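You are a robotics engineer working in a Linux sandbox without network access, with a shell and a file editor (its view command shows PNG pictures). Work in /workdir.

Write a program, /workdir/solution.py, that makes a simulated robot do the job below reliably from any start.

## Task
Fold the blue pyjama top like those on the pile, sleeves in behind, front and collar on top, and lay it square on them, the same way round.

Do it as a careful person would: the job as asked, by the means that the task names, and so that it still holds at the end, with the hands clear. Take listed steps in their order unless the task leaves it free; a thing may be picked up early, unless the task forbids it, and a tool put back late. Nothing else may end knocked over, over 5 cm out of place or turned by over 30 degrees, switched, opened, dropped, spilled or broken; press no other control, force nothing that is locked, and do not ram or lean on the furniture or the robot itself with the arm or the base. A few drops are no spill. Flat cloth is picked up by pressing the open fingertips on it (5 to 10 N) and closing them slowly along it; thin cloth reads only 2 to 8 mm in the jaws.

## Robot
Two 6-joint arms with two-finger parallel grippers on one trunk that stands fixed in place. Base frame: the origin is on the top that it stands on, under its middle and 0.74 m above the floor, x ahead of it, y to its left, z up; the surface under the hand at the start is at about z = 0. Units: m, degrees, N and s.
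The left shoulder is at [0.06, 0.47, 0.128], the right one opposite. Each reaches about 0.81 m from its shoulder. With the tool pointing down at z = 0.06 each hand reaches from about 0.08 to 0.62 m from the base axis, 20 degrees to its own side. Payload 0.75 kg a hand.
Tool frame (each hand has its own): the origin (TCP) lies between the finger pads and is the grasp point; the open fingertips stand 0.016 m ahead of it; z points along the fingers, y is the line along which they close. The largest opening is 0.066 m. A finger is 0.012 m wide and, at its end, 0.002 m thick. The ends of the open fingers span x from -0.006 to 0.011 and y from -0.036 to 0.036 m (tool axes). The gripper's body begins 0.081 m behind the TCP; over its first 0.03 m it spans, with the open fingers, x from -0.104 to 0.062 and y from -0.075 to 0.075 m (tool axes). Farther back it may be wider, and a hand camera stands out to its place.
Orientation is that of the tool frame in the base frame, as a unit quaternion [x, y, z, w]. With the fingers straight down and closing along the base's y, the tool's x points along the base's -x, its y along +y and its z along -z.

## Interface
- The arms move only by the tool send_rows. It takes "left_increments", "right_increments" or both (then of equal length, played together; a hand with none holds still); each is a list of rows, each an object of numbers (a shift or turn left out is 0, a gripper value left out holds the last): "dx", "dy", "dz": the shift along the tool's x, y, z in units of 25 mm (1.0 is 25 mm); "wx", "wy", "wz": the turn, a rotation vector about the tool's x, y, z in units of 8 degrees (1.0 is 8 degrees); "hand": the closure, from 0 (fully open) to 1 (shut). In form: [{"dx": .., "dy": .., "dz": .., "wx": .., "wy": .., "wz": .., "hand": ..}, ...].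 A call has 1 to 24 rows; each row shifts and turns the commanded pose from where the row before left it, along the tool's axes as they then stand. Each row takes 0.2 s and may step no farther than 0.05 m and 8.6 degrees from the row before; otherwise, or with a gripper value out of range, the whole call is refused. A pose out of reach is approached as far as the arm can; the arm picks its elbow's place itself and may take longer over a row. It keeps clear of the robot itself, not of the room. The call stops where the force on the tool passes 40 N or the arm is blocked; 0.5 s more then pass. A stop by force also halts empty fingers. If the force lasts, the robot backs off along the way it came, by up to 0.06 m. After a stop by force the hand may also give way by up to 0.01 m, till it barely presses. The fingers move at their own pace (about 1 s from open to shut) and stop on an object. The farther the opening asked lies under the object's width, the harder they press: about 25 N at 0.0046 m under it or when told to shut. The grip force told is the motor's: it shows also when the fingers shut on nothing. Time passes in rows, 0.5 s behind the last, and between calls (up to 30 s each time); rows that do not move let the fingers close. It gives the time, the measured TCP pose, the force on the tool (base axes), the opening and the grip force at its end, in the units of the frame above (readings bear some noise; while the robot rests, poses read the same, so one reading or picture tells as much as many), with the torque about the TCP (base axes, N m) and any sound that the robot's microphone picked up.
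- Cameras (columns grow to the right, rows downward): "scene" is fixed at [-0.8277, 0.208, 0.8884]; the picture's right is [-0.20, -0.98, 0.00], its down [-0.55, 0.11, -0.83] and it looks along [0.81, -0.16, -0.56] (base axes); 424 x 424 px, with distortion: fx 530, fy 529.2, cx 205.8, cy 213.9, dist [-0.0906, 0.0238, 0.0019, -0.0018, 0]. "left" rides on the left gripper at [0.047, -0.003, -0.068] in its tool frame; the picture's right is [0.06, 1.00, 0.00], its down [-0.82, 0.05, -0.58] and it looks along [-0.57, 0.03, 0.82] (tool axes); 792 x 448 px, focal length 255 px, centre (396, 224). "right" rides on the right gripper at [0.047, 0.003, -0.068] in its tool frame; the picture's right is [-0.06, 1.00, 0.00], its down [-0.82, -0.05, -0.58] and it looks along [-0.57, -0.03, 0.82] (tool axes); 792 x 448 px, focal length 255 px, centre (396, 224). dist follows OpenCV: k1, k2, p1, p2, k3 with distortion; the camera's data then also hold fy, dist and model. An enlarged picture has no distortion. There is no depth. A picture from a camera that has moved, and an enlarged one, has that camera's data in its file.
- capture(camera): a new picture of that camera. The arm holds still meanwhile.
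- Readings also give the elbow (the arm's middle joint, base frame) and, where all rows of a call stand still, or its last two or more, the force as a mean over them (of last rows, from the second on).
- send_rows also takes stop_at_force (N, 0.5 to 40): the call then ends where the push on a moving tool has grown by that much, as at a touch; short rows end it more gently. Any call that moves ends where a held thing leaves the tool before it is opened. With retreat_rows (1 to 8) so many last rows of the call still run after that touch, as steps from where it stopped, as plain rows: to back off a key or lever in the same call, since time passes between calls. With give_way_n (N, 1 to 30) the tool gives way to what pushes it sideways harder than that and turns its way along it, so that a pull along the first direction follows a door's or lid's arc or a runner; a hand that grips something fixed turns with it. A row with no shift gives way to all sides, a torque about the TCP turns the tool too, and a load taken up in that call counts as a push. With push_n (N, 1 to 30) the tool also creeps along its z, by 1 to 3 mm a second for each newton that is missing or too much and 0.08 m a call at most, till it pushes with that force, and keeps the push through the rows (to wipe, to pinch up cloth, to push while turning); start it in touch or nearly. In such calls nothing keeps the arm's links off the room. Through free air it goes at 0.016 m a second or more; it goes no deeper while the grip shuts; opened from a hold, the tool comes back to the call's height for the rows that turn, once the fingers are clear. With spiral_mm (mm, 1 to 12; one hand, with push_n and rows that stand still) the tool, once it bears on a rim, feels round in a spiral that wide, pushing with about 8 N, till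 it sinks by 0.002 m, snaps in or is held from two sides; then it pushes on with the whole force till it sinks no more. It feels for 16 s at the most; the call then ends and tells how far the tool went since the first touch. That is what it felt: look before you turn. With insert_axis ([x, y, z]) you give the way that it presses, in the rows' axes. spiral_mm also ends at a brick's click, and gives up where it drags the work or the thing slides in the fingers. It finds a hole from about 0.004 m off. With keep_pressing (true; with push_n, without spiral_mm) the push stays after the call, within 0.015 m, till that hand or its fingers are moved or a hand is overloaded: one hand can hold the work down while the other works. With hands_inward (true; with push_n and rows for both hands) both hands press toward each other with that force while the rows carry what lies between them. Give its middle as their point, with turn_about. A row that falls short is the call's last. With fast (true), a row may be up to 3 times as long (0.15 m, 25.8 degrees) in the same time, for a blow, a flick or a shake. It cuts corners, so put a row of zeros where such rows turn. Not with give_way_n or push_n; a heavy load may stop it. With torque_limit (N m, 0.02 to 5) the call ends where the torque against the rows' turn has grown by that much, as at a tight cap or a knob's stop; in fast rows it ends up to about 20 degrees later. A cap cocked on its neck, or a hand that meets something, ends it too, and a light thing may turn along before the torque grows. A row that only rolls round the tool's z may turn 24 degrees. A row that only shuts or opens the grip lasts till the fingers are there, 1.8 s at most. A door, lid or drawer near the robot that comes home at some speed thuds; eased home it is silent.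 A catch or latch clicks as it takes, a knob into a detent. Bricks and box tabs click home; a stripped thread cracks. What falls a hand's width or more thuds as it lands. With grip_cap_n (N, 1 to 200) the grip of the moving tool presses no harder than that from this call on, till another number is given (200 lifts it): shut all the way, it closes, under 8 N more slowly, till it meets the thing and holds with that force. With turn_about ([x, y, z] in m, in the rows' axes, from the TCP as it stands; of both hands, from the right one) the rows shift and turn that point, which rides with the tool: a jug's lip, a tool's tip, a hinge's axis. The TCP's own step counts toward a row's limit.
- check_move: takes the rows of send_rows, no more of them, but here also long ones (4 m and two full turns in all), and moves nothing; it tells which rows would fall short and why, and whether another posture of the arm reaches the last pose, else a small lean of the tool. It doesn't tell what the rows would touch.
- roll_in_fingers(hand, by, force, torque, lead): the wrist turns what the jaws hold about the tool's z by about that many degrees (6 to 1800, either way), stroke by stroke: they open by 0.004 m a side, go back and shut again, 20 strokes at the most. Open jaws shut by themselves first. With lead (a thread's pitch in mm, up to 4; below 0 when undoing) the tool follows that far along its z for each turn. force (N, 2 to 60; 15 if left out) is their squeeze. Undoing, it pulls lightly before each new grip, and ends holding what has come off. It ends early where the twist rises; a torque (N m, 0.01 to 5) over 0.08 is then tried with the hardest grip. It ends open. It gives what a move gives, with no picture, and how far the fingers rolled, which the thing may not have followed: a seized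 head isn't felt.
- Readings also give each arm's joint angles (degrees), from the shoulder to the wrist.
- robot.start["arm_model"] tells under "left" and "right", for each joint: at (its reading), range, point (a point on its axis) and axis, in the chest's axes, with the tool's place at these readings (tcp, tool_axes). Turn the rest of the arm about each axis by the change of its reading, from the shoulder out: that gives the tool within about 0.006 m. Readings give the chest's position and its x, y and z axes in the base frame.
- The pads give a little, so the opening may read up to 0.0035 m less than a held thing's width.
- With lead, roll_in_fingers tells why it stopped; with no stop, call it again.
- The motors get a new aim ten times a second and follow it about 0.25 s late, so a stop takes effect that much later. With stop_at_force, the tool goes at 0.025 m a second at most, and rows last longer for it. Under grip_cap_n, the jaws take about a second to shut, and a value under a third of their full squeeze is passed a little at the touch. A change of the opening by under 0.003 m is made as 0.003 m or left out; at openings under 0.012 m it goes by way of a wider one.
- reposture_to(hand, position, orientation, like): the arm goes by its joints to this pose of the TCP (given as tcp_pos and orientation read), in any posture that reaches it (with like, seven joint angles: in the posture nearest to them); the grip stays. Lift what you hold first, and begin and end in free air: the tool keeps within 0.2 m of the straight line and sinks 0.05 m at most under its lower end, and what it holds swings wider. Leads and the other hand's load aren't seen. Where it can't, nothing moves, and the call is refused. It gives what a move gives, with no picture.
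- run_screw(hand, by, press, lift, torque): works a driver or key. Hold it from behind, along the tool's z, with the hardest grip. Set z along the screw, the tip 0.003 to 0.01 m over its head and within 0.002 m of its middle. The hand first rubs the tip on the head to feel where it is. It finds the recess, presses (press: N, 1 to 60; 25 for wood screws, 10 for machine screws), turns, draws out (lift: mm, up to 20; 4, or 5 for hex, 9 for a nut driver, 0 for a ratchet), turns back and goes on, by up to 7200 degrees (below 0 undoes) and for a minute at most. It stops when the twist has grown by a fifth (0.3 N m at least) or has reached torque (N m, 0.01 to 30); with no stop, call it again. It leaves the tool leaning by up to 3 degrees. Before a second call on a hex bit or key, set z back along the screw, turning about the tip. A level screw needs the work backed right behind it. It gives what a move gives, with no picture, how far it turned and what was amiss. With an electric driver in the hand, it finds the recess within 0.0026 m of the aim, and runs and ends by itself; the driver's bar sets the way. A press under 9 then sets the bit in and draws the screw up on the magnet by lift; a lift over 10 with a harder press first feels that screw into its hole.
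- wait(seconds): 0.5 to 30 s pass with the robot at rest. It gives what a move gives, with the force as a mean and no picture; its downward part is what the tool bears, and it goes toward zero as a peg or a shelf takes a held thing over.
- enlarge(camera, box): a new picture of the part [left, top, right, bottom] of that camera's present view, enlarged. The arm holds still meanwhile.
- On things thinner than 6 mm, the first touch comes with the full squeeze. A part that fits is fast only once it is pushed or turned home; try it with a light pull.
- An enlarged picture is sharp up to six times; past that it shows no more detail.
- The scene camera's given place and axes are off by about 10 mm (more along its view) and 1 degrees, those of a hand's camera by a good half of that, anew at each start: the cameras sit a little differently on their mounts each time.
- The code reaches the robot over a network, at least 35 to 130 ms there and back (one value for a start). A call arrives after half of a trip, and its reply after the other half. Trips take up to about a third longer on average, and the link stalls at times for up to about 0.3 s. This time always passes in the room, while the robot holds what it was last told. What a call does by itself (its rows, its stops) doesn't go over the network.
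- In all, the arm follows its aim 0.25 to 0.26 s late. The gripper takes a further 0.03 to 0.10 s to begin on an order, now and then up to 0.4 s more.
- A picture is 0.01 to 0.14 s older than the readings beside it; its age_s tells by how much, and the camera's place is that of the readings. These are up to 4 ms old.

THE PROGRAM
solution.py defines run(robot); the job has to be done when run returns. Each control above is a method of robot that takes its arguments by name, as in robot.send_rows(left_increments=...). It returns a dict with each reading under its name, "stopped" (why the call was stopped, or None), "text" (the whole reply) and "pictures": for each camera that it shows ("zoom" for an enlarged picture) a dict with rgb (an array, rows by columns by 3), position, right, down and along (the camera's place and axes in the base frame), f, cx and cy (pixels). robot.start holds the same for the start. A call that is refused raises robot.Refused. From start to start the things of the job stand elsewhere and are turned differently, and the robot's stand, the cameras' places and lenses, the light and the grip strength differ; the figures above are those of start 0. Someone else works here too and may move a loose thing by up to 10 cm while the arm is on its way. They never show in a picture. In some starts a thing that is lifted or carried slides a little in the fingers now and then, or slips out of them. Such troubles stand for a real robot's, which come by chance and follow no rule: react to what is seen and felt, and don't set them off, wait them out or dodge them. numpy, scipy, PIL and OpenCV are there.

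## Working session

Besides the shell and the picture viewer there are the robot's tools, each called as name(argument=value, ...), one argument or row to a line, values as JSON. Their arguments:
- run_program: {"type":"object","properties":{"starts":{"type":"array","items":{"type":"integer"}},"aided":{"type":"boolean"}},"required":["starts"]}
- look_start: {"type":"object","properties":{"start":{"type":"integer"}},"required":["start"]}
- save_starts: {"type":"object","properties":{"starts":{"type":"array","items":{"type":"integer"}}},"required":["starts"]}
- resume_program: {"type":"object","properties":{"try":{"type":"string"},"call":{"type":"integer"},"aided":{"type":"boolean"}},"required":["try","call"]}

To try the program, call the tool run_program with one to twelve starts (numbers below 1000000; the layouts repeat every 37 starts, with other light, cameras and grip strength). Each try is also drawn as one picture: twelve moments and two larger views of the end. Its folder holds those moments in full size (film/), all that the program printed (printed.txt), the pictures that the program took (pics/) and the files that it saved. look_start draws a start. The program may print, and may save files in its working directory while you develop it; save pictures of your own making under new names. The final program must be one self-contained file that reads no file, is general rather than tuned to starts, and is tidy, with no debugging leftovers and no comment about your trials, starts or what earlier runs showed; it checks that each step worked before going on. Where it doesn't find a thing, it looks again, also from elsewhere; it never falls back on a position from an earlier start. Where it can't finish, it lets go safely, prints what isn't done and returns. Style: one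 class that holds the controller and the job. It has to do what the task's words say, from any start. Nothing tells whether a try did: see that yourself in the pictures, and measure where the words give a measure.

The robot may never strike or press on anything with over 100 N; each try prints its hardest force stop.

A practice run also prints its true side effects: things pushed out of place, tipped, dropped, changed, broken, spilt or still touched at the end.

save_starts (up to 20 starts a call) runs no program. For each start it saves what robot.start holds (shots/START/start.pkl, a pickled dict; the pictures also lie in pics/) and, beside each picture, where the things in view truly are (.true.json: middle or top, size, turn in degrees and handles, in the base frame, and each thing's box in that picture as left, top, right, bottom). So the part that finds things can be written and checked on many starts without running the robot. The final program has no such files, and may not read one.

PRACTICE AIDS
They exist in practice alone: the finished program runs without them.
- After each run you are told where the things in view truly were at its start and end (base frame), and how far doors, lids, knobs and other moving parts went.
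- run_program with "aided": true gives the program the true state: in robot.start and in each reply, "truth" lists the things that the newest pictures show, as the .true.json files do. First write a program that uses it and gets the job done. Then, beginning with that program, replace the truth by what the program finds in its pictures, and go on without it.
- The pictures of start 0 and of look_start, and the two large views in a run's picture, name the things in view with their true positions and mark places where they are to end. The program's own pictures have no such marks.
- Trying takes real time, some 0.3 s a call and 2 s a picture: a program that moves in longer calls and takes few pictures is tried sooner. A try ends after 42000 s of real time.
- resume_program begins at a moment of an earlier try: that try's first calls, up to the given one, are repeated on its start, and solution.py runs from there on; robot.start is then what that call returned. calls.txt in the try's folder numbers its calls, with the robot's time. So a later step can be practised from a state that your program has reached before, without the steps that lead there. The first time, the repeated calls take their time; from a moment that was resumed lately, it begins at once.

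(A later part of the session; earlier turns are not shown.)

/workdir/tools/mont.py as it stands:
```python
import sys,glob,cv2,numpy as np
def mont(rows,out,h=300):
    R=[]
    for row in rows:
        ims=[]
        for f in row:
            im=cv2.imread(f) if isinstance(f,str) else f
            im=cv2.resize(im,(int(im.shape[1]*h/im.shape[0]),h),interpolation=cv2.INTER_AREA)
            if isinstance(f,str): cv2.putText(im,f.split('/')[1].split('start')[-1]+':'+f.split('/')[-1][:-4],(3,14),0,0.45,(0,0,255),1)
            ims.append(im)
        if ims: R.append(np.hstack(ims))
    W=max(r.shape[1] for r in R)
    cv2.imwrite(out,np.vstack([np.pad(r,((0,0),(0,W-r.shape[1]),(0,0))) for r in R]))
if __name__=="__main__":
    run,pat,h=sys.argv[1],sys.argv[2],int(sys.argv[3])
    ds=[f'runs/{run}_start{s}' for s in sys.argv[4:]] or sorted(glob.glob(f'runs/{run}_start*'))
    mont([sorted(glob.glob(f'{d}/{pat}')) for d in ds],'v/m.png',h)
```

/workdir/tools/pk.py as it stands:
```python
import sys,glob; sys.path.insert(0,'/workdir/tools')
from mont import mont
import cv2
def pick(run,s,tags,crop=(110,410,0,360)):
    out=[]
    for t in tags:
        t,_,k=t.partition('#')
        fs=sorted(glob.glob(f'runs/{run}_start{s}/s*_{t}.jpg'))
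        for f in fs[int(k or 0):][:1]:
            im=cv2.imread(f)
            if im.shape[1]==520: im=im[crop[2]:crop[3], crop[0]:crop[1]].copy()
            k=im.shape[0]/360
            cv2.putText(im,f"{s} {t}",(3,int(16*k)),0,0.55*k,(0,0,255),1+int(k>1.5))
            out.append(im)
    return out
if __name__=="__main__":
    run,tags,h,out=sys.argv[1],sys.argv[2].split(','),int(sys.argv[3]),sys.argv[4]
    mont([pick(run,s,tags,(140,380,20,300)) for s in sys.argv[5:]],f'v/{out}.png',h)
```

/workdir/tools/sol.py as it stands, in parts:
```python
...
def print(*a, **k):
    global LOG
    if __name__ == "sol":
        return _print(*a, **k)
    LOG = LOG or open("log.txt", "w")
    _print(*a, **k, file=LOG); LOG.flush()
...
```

View /workdir/v/m.png

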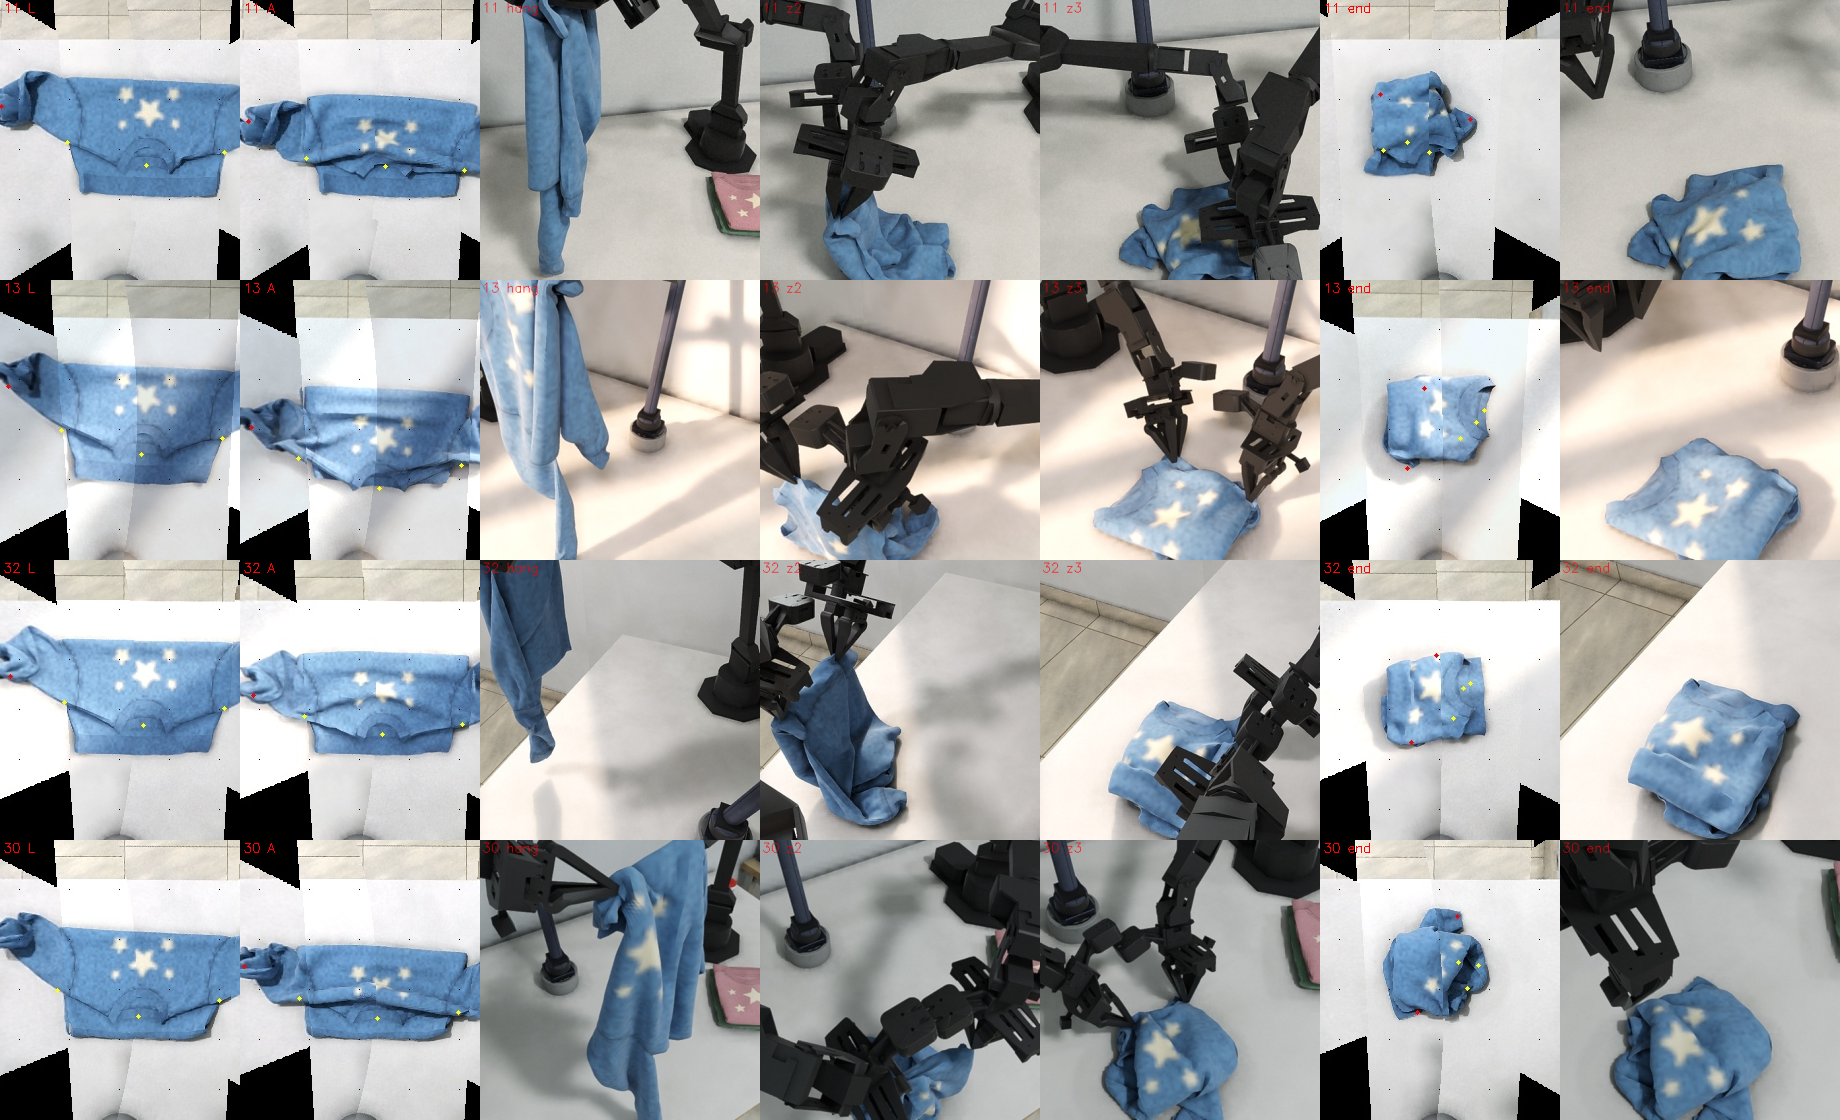

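View /workdir/v/m2.png

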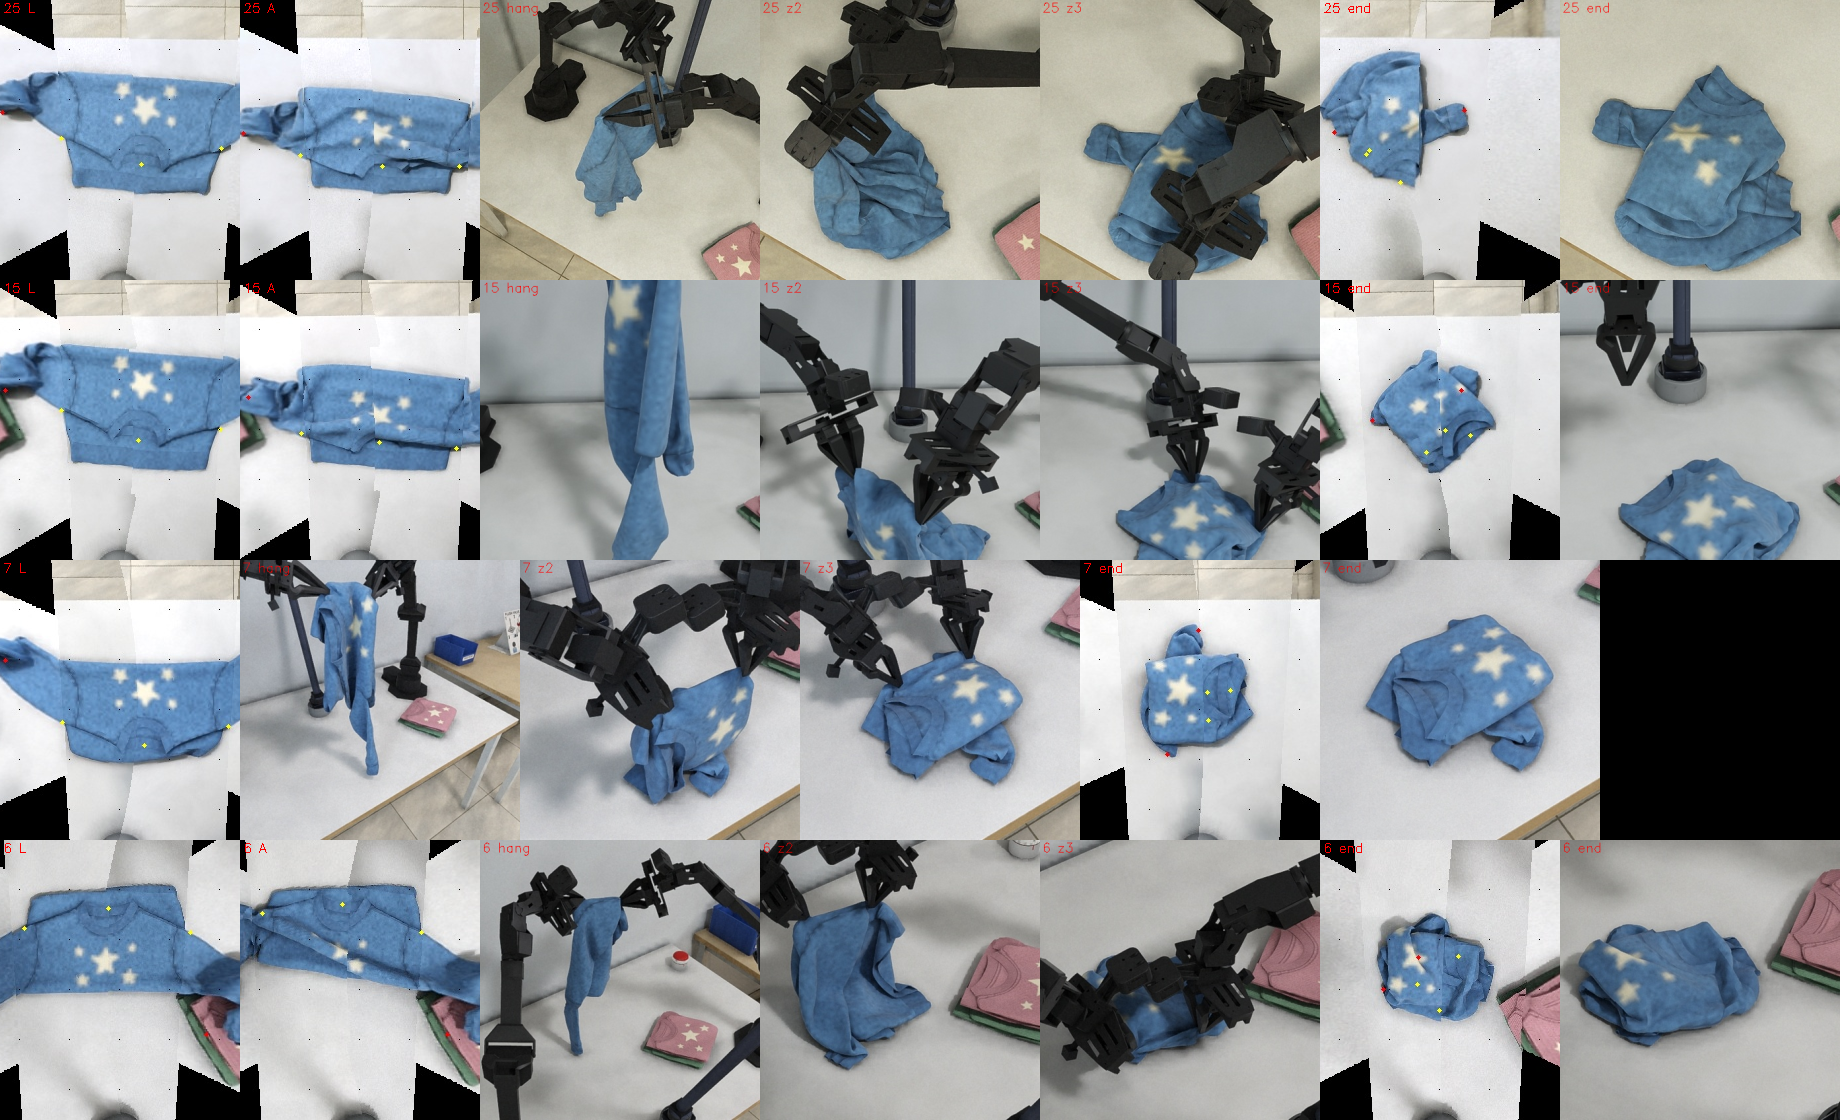

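```bash
cd /workdir && python3 - <<'E'
import sys; sys.path.insert(0,'tools')
from pk import *
rows=[]
for s in (13,32,15):
    rows.append(pick('011',s,['A'],(160,400,60,240))+pick('011',s,['end'],(190,330,90,230))+pick('011',s,['z1','end#1']))
mont(rows,'v/m.png',430)
E
grep -A1 "^\[hang\|^\[z\|^\[end" runs/011_start13/log.txt | cut -c1-170;  grep -A1 "^\[hang" runs/011_start{32,15,7,11}/log.txt | cut -c1-190
```

```text
[hang] #109 t=123.1 wall=1081 | l [0.371 0.057 0.54 ] e[  8.  -6. -15.] Fz-3.5 g4.2 | r [ 0.355 -0.088  0.554] e[-1. -7. -1.] Fz-10.6 g4.3
      truth [[0.425, 0.046, 0.013], [0.313, 0.063, 0.243], [0.332, -0.072, 0.513], [0.375, -0.101, 0.294]] [0.369, -0.111, 0.463] 0.09 0.564
[z1] #111 t=127.0 wall=1165 | l [0.329 0.065 0.294] e[-4.  0.  4.] Fz-6.6 g4.0 | r [ 0.325 -0.085  0.295] e[-2. -5.  5.] Fz2.8 g4.3
      truth [[0.408, 0.026, 0.001], [0.241, 0.056, 0.002], [0.303, -0.068, 0.242], [0.315, -0.089, 0.023]] [0.319, -0.119, 0.19] 0.13 0.293
[z2] #113 t=129.1 wall=1217 | l [0.431 0.081 0.191] e[-3.  1.  1.] Fz-3.9 g4.0 | r [ 0.424 -0.067  0.188] e[-3. -3. -2.] Fz-1.9 g4.3
      truth [[0.408, 0.026, 0.001], [0.241, 0.059, 0.005], [0.403, -0.048, 0.135], [0.347, -0.078, 0.001]] [0.419, -0.101, 0.085] 0.19 0.187
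[z3] #115 t=132.6 wall=1334 | l [0.251 0.089 0.034] e[ 2.  1. -1.] Fz0.6 g4.0 | r [ 0.247 -0.055  0.039] e[5. 1. 4.] Fz2.3 g4.1
      truth [[0.383, 0.029, 0.002], [0.222, 0.065, 0.003], [0.279, -0.041, 0.008], [0.313, -0.075, 0.001]] [0.334, -0.092, 0.005] 0.19 0.051
[end] #123 t=146.3 wall=1476 | l [0.341 0.321 0.368] e[ 6. -3. -3.] Fz5.7 g66.0 | r [ 0.332 -0.085  0.28 ] e[-0. -2. -1.] Fz-4.8 g66.0
      truth [[0.383, 0.029, 0.002], [0.222, 0.065, 0.002], [0.281, -0.042, 0.009], [0.313, -0.075, 0.001]] [0.337, -0.091, 0.003] 0.19 0.052
[end] #124 t=146.3 wall=1477 | l [0.341 0.321 0.368] e[ 6. -3. -3.] Fz5.7 g66.0 | r [ 0.332 -0.085  0.28 ] e[-0. -2. -1.] Fz-4.8 g66.0
      truth [[0.383, 0.029, 0.002], [0.222, 0.065, 0.002], [0.281, -0.042, 0.009], [0.313, -0.075, 0.001]] [0.337, -0.091, 0.003] 0.19 0.052
runs/011_start32/log.txt:[hang] #111 t=134.4 wall=1098 | l [0.367 0.06  0.545] e[  6.  -5. -10.] Fz3.1 g4.7 | r [ 0.358 -0.076  0.557] e[-0. -5.  2.] Fz-9.0 g3.2
runs/011_start32/log.txt-      truth [[0.436, 0.004, 0.042], [0.333, 0.052, 0.252], [0.344, -0.047, 0.517], [0.39, -0.036, 0.306]] [0.376, -0.079, 0.466] 0.08 0.567
--
runs/011_start15/log.txt:[hang] #112 t=120.8 wall=962 | l [0.405 0.012 0.532] e[  6.  -5. -23.] Fz-0.2 g4.0 | r [ 0.296 -0.067  0.533] e[  8.   4. -22.] Fz-0.1 g4.3
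runs/011_start15/log.txt-      truth [[0.442, -0.094, 0.025], [0.409, 0.029, 0.223], [0.305, -0.049, 0.516], [0.337, -0.081, 0.276]] [0.307, -0.065, 0.432] 0.09 0.547
--
runs/011_start7/log.txt:[hang] #98 t=114.8 wall=1004 | l [0.365 0.055 0.539] e[  5. -10. -16.] Fz-1.5 g4.1 | r [ 0.359 -0.06   0.555] e[-1. -2.  0.] Fz-10.4 g4.8
runs/011_start7/log.txt-      truth [[0.451, 0.013, 0.034], [0.321, 0.055, 0.223], [0.355, -0.036, 0.51], [0.387, -0.034, 0.307]] [0.394, -0.069, 0.474] 0.09 0.565
--
runs/011_start11/log.txt:[hang] #110 t=133.4 wall=1104 | l [0.395 0.    0.544] e[  2.  -7. -11.] Fz-4.9 g6.6 | r [0.268 0.018 0.542] e[ 10.   4. -13.] Fz8.3 g3.5
runs/011_start11/log.txt-      truth [[0.372, -0.076, 0.024], [0.443, -0.017, 0.236], [0.296, 0.04, 0.514], [0.318, -0.013, 0.272]] [0.289, 0.024, 0.433] 0.1 0.55
```

View /workdir/v/m.png

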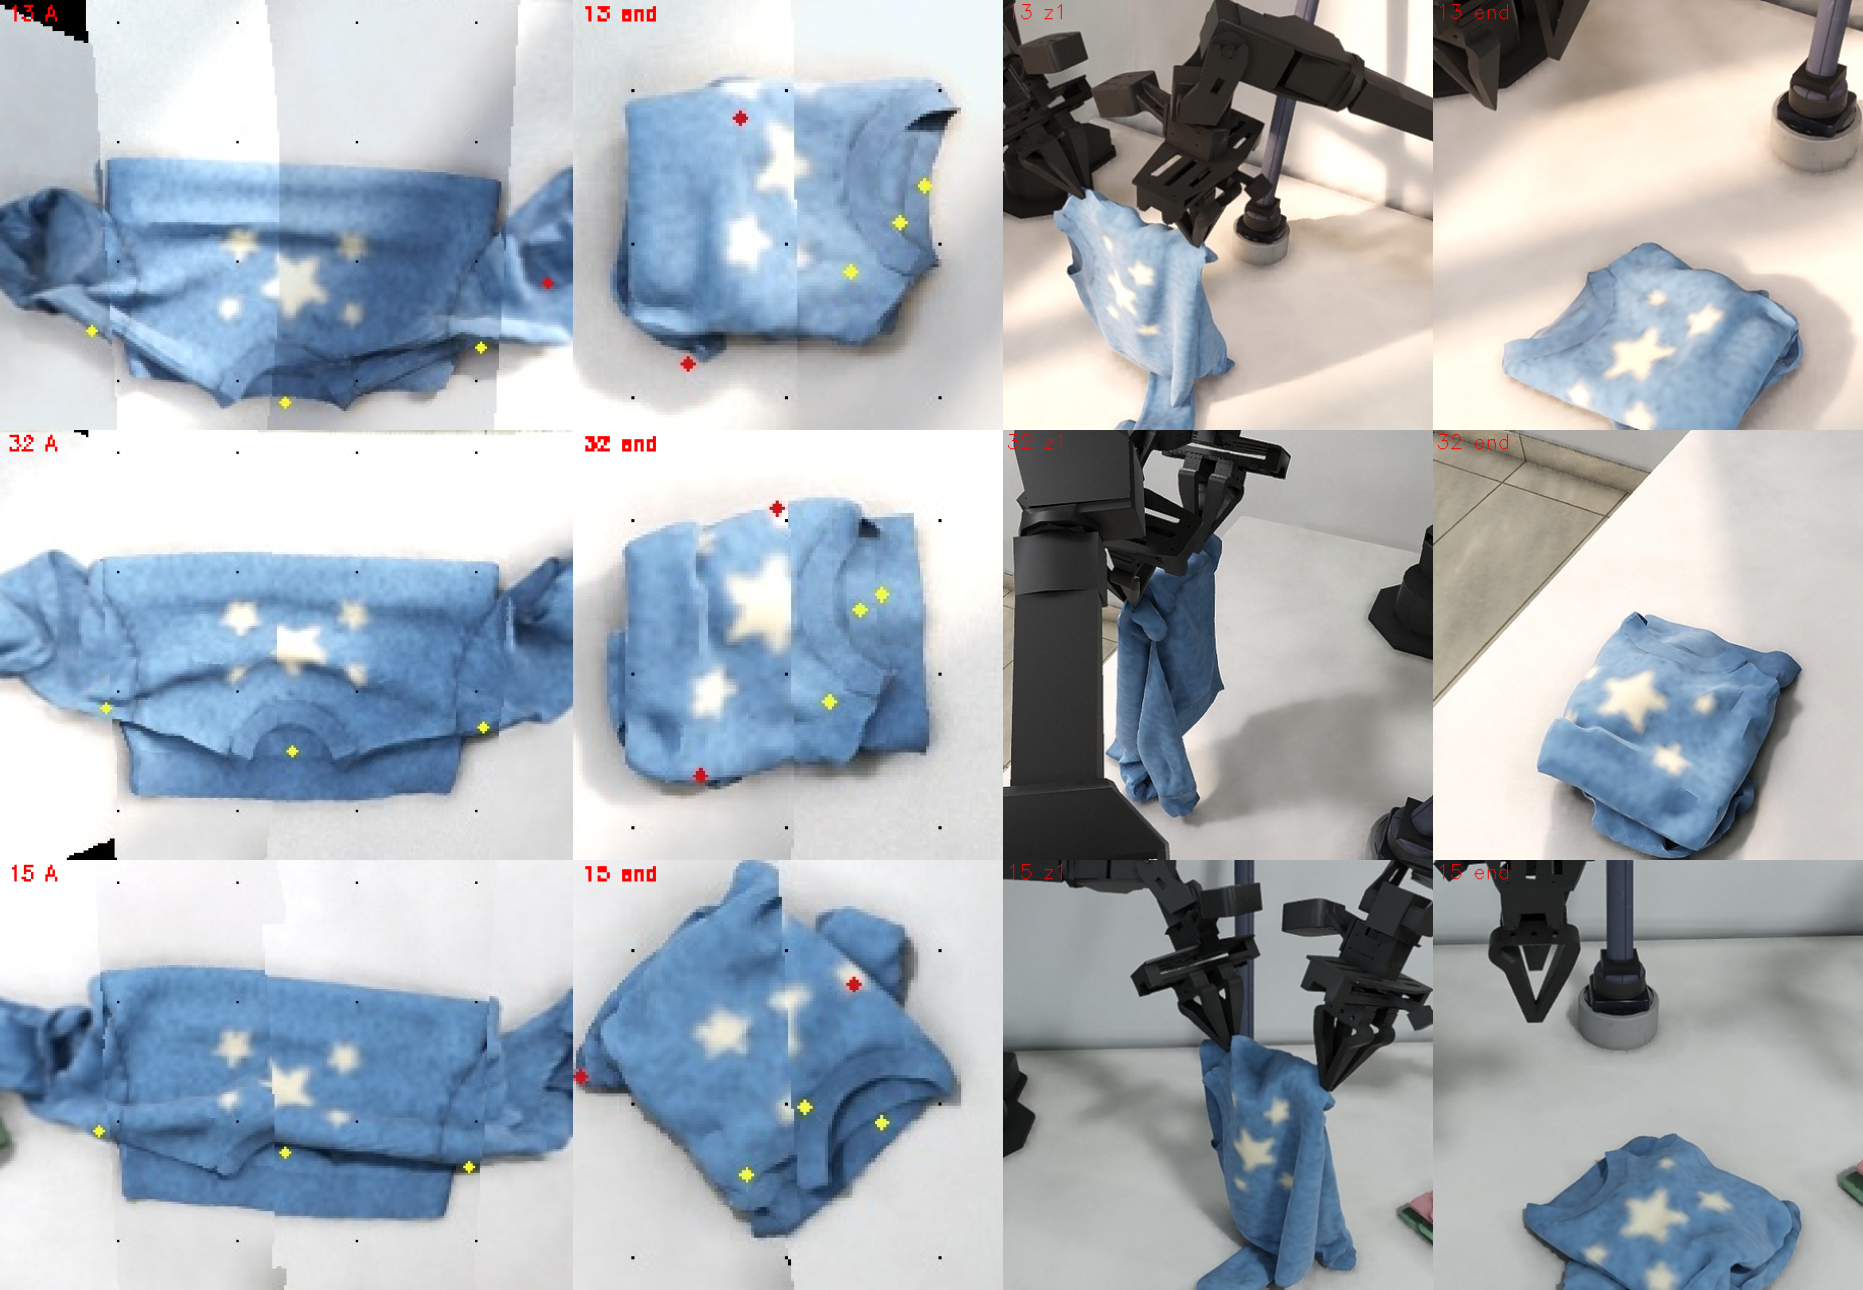

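View /workdir/runs/011_start13/film.png

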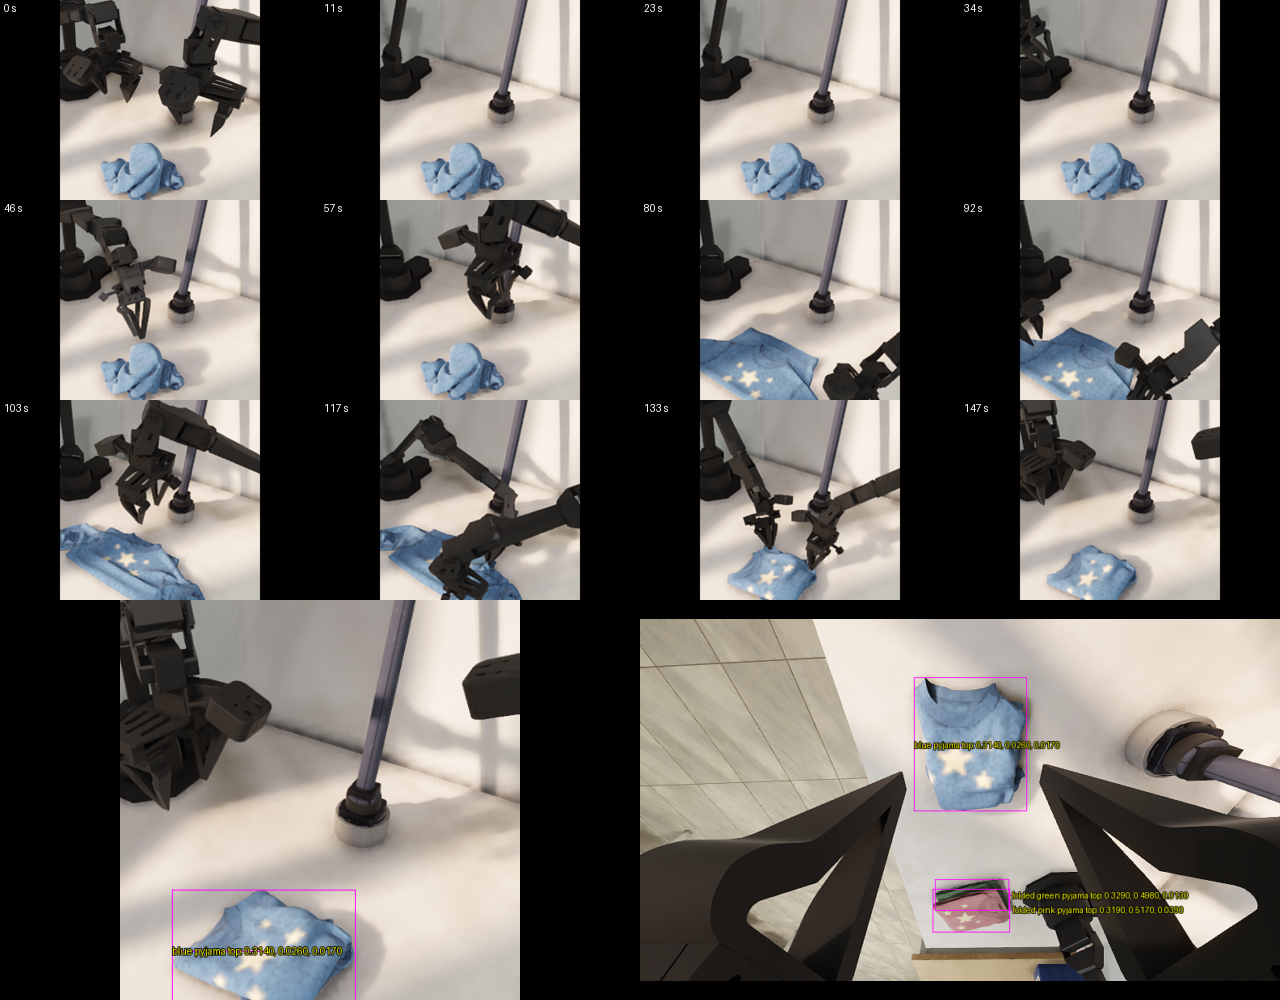

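```bash
cd /workdir && python3 - <<'E'
import sys,json,glob,numpy as np
for k in range(37):
    T={}
    for f in glob.glob(f'shots/{k}/pics/*.true.json'):
        for t in json.load(open(f))['things']: T[t['name']]=t
    P=T.get('folded pink pyjama top'); G=T.get('folded green pyjama top'); B=T.get('blue pyjama top')
    if k==0: print(B,P,G)
    if not P: print(k,'nopile'); continue
    a=np.radians(P['yaw']); R=np.array([[np.cos(a),np.sin(a)],[-np.sin(a),np.cos(a)]])
    g=R@(np.array(G['centre'][:2])-P['centre'][:2]) if G else np.zeros(2)
    print(k,np.round(P['centre'][:2],2),round(P['yaw']),'g',g.round(3),'heap',np.round(B['centre'][:2],2) if B else None,'cuffs',np.round(np.array(B['own_corners'])[:2,:2],2).tolist() if B else None)
E
```

```text
{'name': 'blue pyjama top', 'centre': [0.176, 0.142, 0.028], 'corners': [[0.087, 0.156, 0.032], [0.201, 0.021, 0.035], [0.262, 0.106, 0.01], [0.149, 0.261, 0.011]], 'top_z': 0.102, 'own_corners': [[0.2, 0.235, 0.004], [0.214, 0.025, 0.002], [0.168, 0.127, 0.001], [0.153, 0.139, 0.001]], 'lies_open': 0.16, 'neck': [0.245, 0.11, 0.002], 'box': [168, 0, 344, 51]} {'name': 'folded pink pyjama top', 'centre': [0.159, -0.26, 0.039], 'size': [0.203, 0.204, 0.026], 'yaw': -100.0, 'tilt': 0, 'foot_top_z': [0.026, 0.052], 'box': [0, 4, 10, 28]} {'name': 'folded green pyjama top', 'centre': [0.171, -0.25, 0.013], 'size': [0.203, 0.204, 0.026], 'yaw': -103.0, 'tilt': 0, 'foot_top_z': [-0.002, 0.028], 'box': [0, 0, 38, 36]}
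0 [ 0.16 -0.26] -100 g [-0.012  0.01 ] heap [0.18 0.14] cuffs [[0.2, 0.24], [0.21, 0.02]]
1 [0.29 0.27] 69 g [-0.012  0.011] heap [ 0.33 -0.18] cuffs [[0.32, -0.27], [0.29, -0.06]]
2 [0.23 0.28] 74 g [-0.011  0.01 ] heap [ 0.18 -0.13] cuffs [[0.2, -0.22], [0.1, -0.04]]
3 [ 0.23 -0.3 ] -103 g [-0.012  0.009] heap [0.18 0.21] cuffs [[0.15, 0.3], [0.27, 0.13]]
4 [0.13 0.21] 82 g [-0.012  0.008] heap [ 0.19 -0.16] cuffs [[0.16, -0.25], [0.16, -0.04]]
5 [0.2 0.2] 72 g [-0.011  0.01 ] heap [ 0.14 -0.22] cuffs [[0.1, -0.31], [0.12, -0.1]]
6 [ 0.24 -0.25] -58 g [-0.019  0.006] heap [0.19 0.23] cuffs [[0.19, 0.33], [0.26, 0.13]]
7 [0.3  0.39] 118 g [-0.021  0.002] heap [ 0.28 -0.08] cuffs [[0.29, -0.17], [0.2, 0.02]]
8 [0.1  0.21] 87 g [-0.013  0.007] heap [ 0.24 -0.14] cuffs [[0.25, -0.24], [0.16, -0.05]]
9 [0.2  0.24] 111 g [-0.023 -0.003] heap [ 0.27 -0.07] cuffs [[0.26, -0.16], [0.22, 0.04]]
10 [ 0.21 -0.27] -61 g [-0.021  0.004] heap [0.17 0.05] cuffs [[0.2, 0.14], [0.2, -0.07]]
11 [0.3  0.45] 77 g [-0.011  0.01 ] heap [0.24 0.09] cuffs [[0.22, 0.0], [0.2, 0.21]]
12 [ 0.12 -0.23] -92 g [-0.013  0.006] heap [0.09 0.14] cuffs [[0.08, 0.24], [0.15, 0.04]]
13 [0.32 0.52] 111 g [-0.021 -0.003] heap [0.31 0.02] cuffs [[0.28, -0.07], [0.27, 0.14]]
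14 [0.26 0.26] 89 g [-0.013  0.004] heap [ 0.29 -0.14] cuffs [[0.28, -0.24], [0.24, -0.03]]
15 [0.32 0.32] 122 g [-0.02   0.006] heap [ 0.31 -0.07] cuffs [[0.26, -0.16], [0.3, 0.05]]
16 [ 0.23 -0.29] -92 g [-0.013  0.006] heap [0.16 0.16] cuffs [[0.2, 0.24], [0.16, 0.03]]
17 [0.17 0.27] 117 g [-0.021  0.001] heap [ 0.26 -0.23] cuffs [[0.22, -0.31], [0.26, -0.1]]
18 [ 0.14 -0.24] -75 g [-0.021 -0.004] heap [0.15 0.18] cuffs [[0.16, 0.28], [0.21, 0.07]]
19 [ 0.25 -0.24] -124 g [-0.011  0.013] heap [0.15 0.18] cuffs [[0.15, 0.28], [0.22, 0.08]]
20 [0.33 0.34] 113 g [-0.021 -0.002] heap [ 0.28 -0.15] cuffs [[0.25, -0.24], [0.25, -0.03]]
21 [0.3  0.52] 107 g [-0.021 -0.003] heap [0.28 0.08] cuffs [[0.28, -0.01], [0.21, 0.18]]
22 [0.16 0.22] 109 g [0. 0.] heap [ 0.15 -0.1 ] cuffs [[0.12, -0.19], [0.13, 0.02]]
23 [ 0.24 -0.26] -99 g [-0.013  0.009] heap [0.13 0.22] cuffs [[0.11, 0.31], [0.22, 0.14]]
24 [ 0.26 -0.26] -111 g [-0.012  0.011] heap [0.18 0.08] cuffs [[0.18, 0.17], [0.24, -0.03]]
25 [0.33 0.4 ] 59 g [-0.011  0.012] heap [0.3 0. ] cuffs [[0.28, -0.09], [0.27, 0.12]]
26 [0.3  0.23] 85 g [-0.013  0.009] heap [ 0.19 -0.2 ] cuffs [[0.19, -0.29], [0.12, -0.1]]
27 [0.14 0.21] 60 g [-0.011  0.012] heap [ 0.3  -0.12] cuffs [[0.28, -0.21], [0.26, -0.0]]
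28 [0.25 0.29] 125 g [-0.018  0.007] heap [ 0.3  -0.11] cuffs [[0.3, -0.2], [0.23, -0.0]]
29 [0.28 0.18] 84 g [-0.013  0.009] heap [ 0.24 -0.12] cuffs [[0.24, -0.21], [0.17, -0.01]]
30 [0.31 0.41] 59 g [-0.011  0.012] heap [ 0.27 -0.01] cuffs [[0.26, -0.1], [0.21, 0.1]]
31 [0.21 0.24] 64 g [-0.011  0.011] heap [ 0.28 -0.09] cuffs [[0.28, -0.19], [0.21, 0.01]]
32 [0.32 0.42] 94 g [-0.014 -0.001] heap [ 0.26 -0.09] cuffs [[0.27, -0.18], [0.19, 0.01]]
33 [0.06 0.24] 92 g [0. 0.] heap [ 0.14 -0.13] cuffs [[0.1, -0.22], [0.12, -0.01]]
34 [ 0.18 -0.26] -104 g [-0.012  0.009] heap [0.18 0.17] cuffs [[0.21, 0.27], [0.22, 0.06]]
35 [ 0.25 -0.14] -64 g [-0.021  0.001] heap [0.15 0.16] cuffs [[0.19, 0.25], [0.18, 0.04]]
36 [0.12 0.23] 93 g [-0.014 -0.   ] heap [ 0.19 -0.2 ] cuffs [[0.14, -0.28], [0.18, -0.07]]
```

```bash
cd /workdir && python3 - <<'E'
import sys; sys.path.insert(0,'tools')
from pk import *
rows=[sum([pick('011',s,['L'],(0,520,0,360)) for s in ss],[]) for ss in ((3,16,6,19),(23,7,30,15))]
rows.append(sum([pick('010',s,['L'],(0,520,0,360)) for s in (21,)],[])+['runs/011_start3/film/'+sorted(__import__('os').listdir('runs/011_start3/film'))[i] for i in (6,7)])
mont(rows,'v/m.png',320)
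E
grep -v truth runs/011_start3/log.txt | cut -c1-250 | head; grep -A1 "^\[L" runs/011_start{3,16,7}/log.txt | grep truth
```

```text
[cal] #72 t=55.3 wall=54 | l [0.305 0.355 0.317] e[ 5. -5. -3.] Fz4.9 g66.1 | r [ 0.331 -0.528  0.359] e[ 2. -3. -1.] Fz1.5 g66.1
{'al': (0.04, 0.02), 'turn': 0, 'zig': 1, 'tilt': 0.04} [   0.225   -0.293 -102.517]
[heap] #78 t=61.5 wall=59 | l [0.179 0.529 0.342] e[-0.  4.  1.] Fz4.7 g66.1 | r [ 0.179 -0.106  0.446] e[ -1.   9. -11.] Fz-5.4 g66.1
[cuffs True] #81 t=73.0 wall=255 | l [0.156 0.289 0.021] e[ 2. -0.  9.] Fz10.0 g3.1 | r [0.272 0.13  0.023] e[ 4. -2.  7.] Fz10.6 g4.5
[L] #91 t=91.4 wall=528 | l [0.324 0.366 0.375] e[ 2. -2.  4.] Fz6.4 g66.1 | r [ 0.321 -0.059  0.287] e[-1. -2.  2.] Fz-6.6 g65.8
L origin [0.32  0.042] u [0.999 0.054] len 0.174 neck 0.173 shoulders [0.132 0.123] [ 0.159 -0.172] hem v -0.15864311820297544 0.1500964559475983
shift -0.00563684239542539
[tips True] #94 t=97.1 wall=590 | l [0.418 0.224 0.02 ] e[ 0. -3. 10.] Fz10.4 g2.2 | r [ 0.429 -0.146  0.023] e[ 2. -0.  9.] Fz7.5 g2.0
[A] #103 t=107.2 wall=701 | l [0.323 0.366 0.368] e[ 1. -2. -3.] Fz3.3 g66.1 | r [ 0.321 -0.062  0.281] e[-1. -5. -4.] Fz-6.8 g65.8
A origin [0.322 0.04 ] u [0.999 0.039] len 0.172 neck 0.171 shoulders [0.128 0.12 ] [ 0.16 -0.17] hem v -0.15378338240611525 0.1547639966816059
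runs/011_start3/log.txt-      truth [[0.185, 0.28, 0.005], [0.239, -0.166, 0.004], [0.452, -0.123, 0.006], [0.443, 0.208, 0.013]] [0.493, 0.042, 0.009] 0.52 0.056
runs/011_start16/log.txt-      truth [[0.173, 0.282, 0.003], [0.217, -0.183, 0.042], [0.427, -0.141, 0.003], [0.431, 0.189, 0.012]] [0.473, 0.023, 0.013] 0.54 0.092
runs/011_start7/log.txt-      truth [[0.352, -0.271, 0.011], [0.398, 0.228, 0.036], [0.273, 0.114, 0.006], [0.267, -0.217, 0.012]] [0.228, -0.05, 0.022] 0.52 0.056
```

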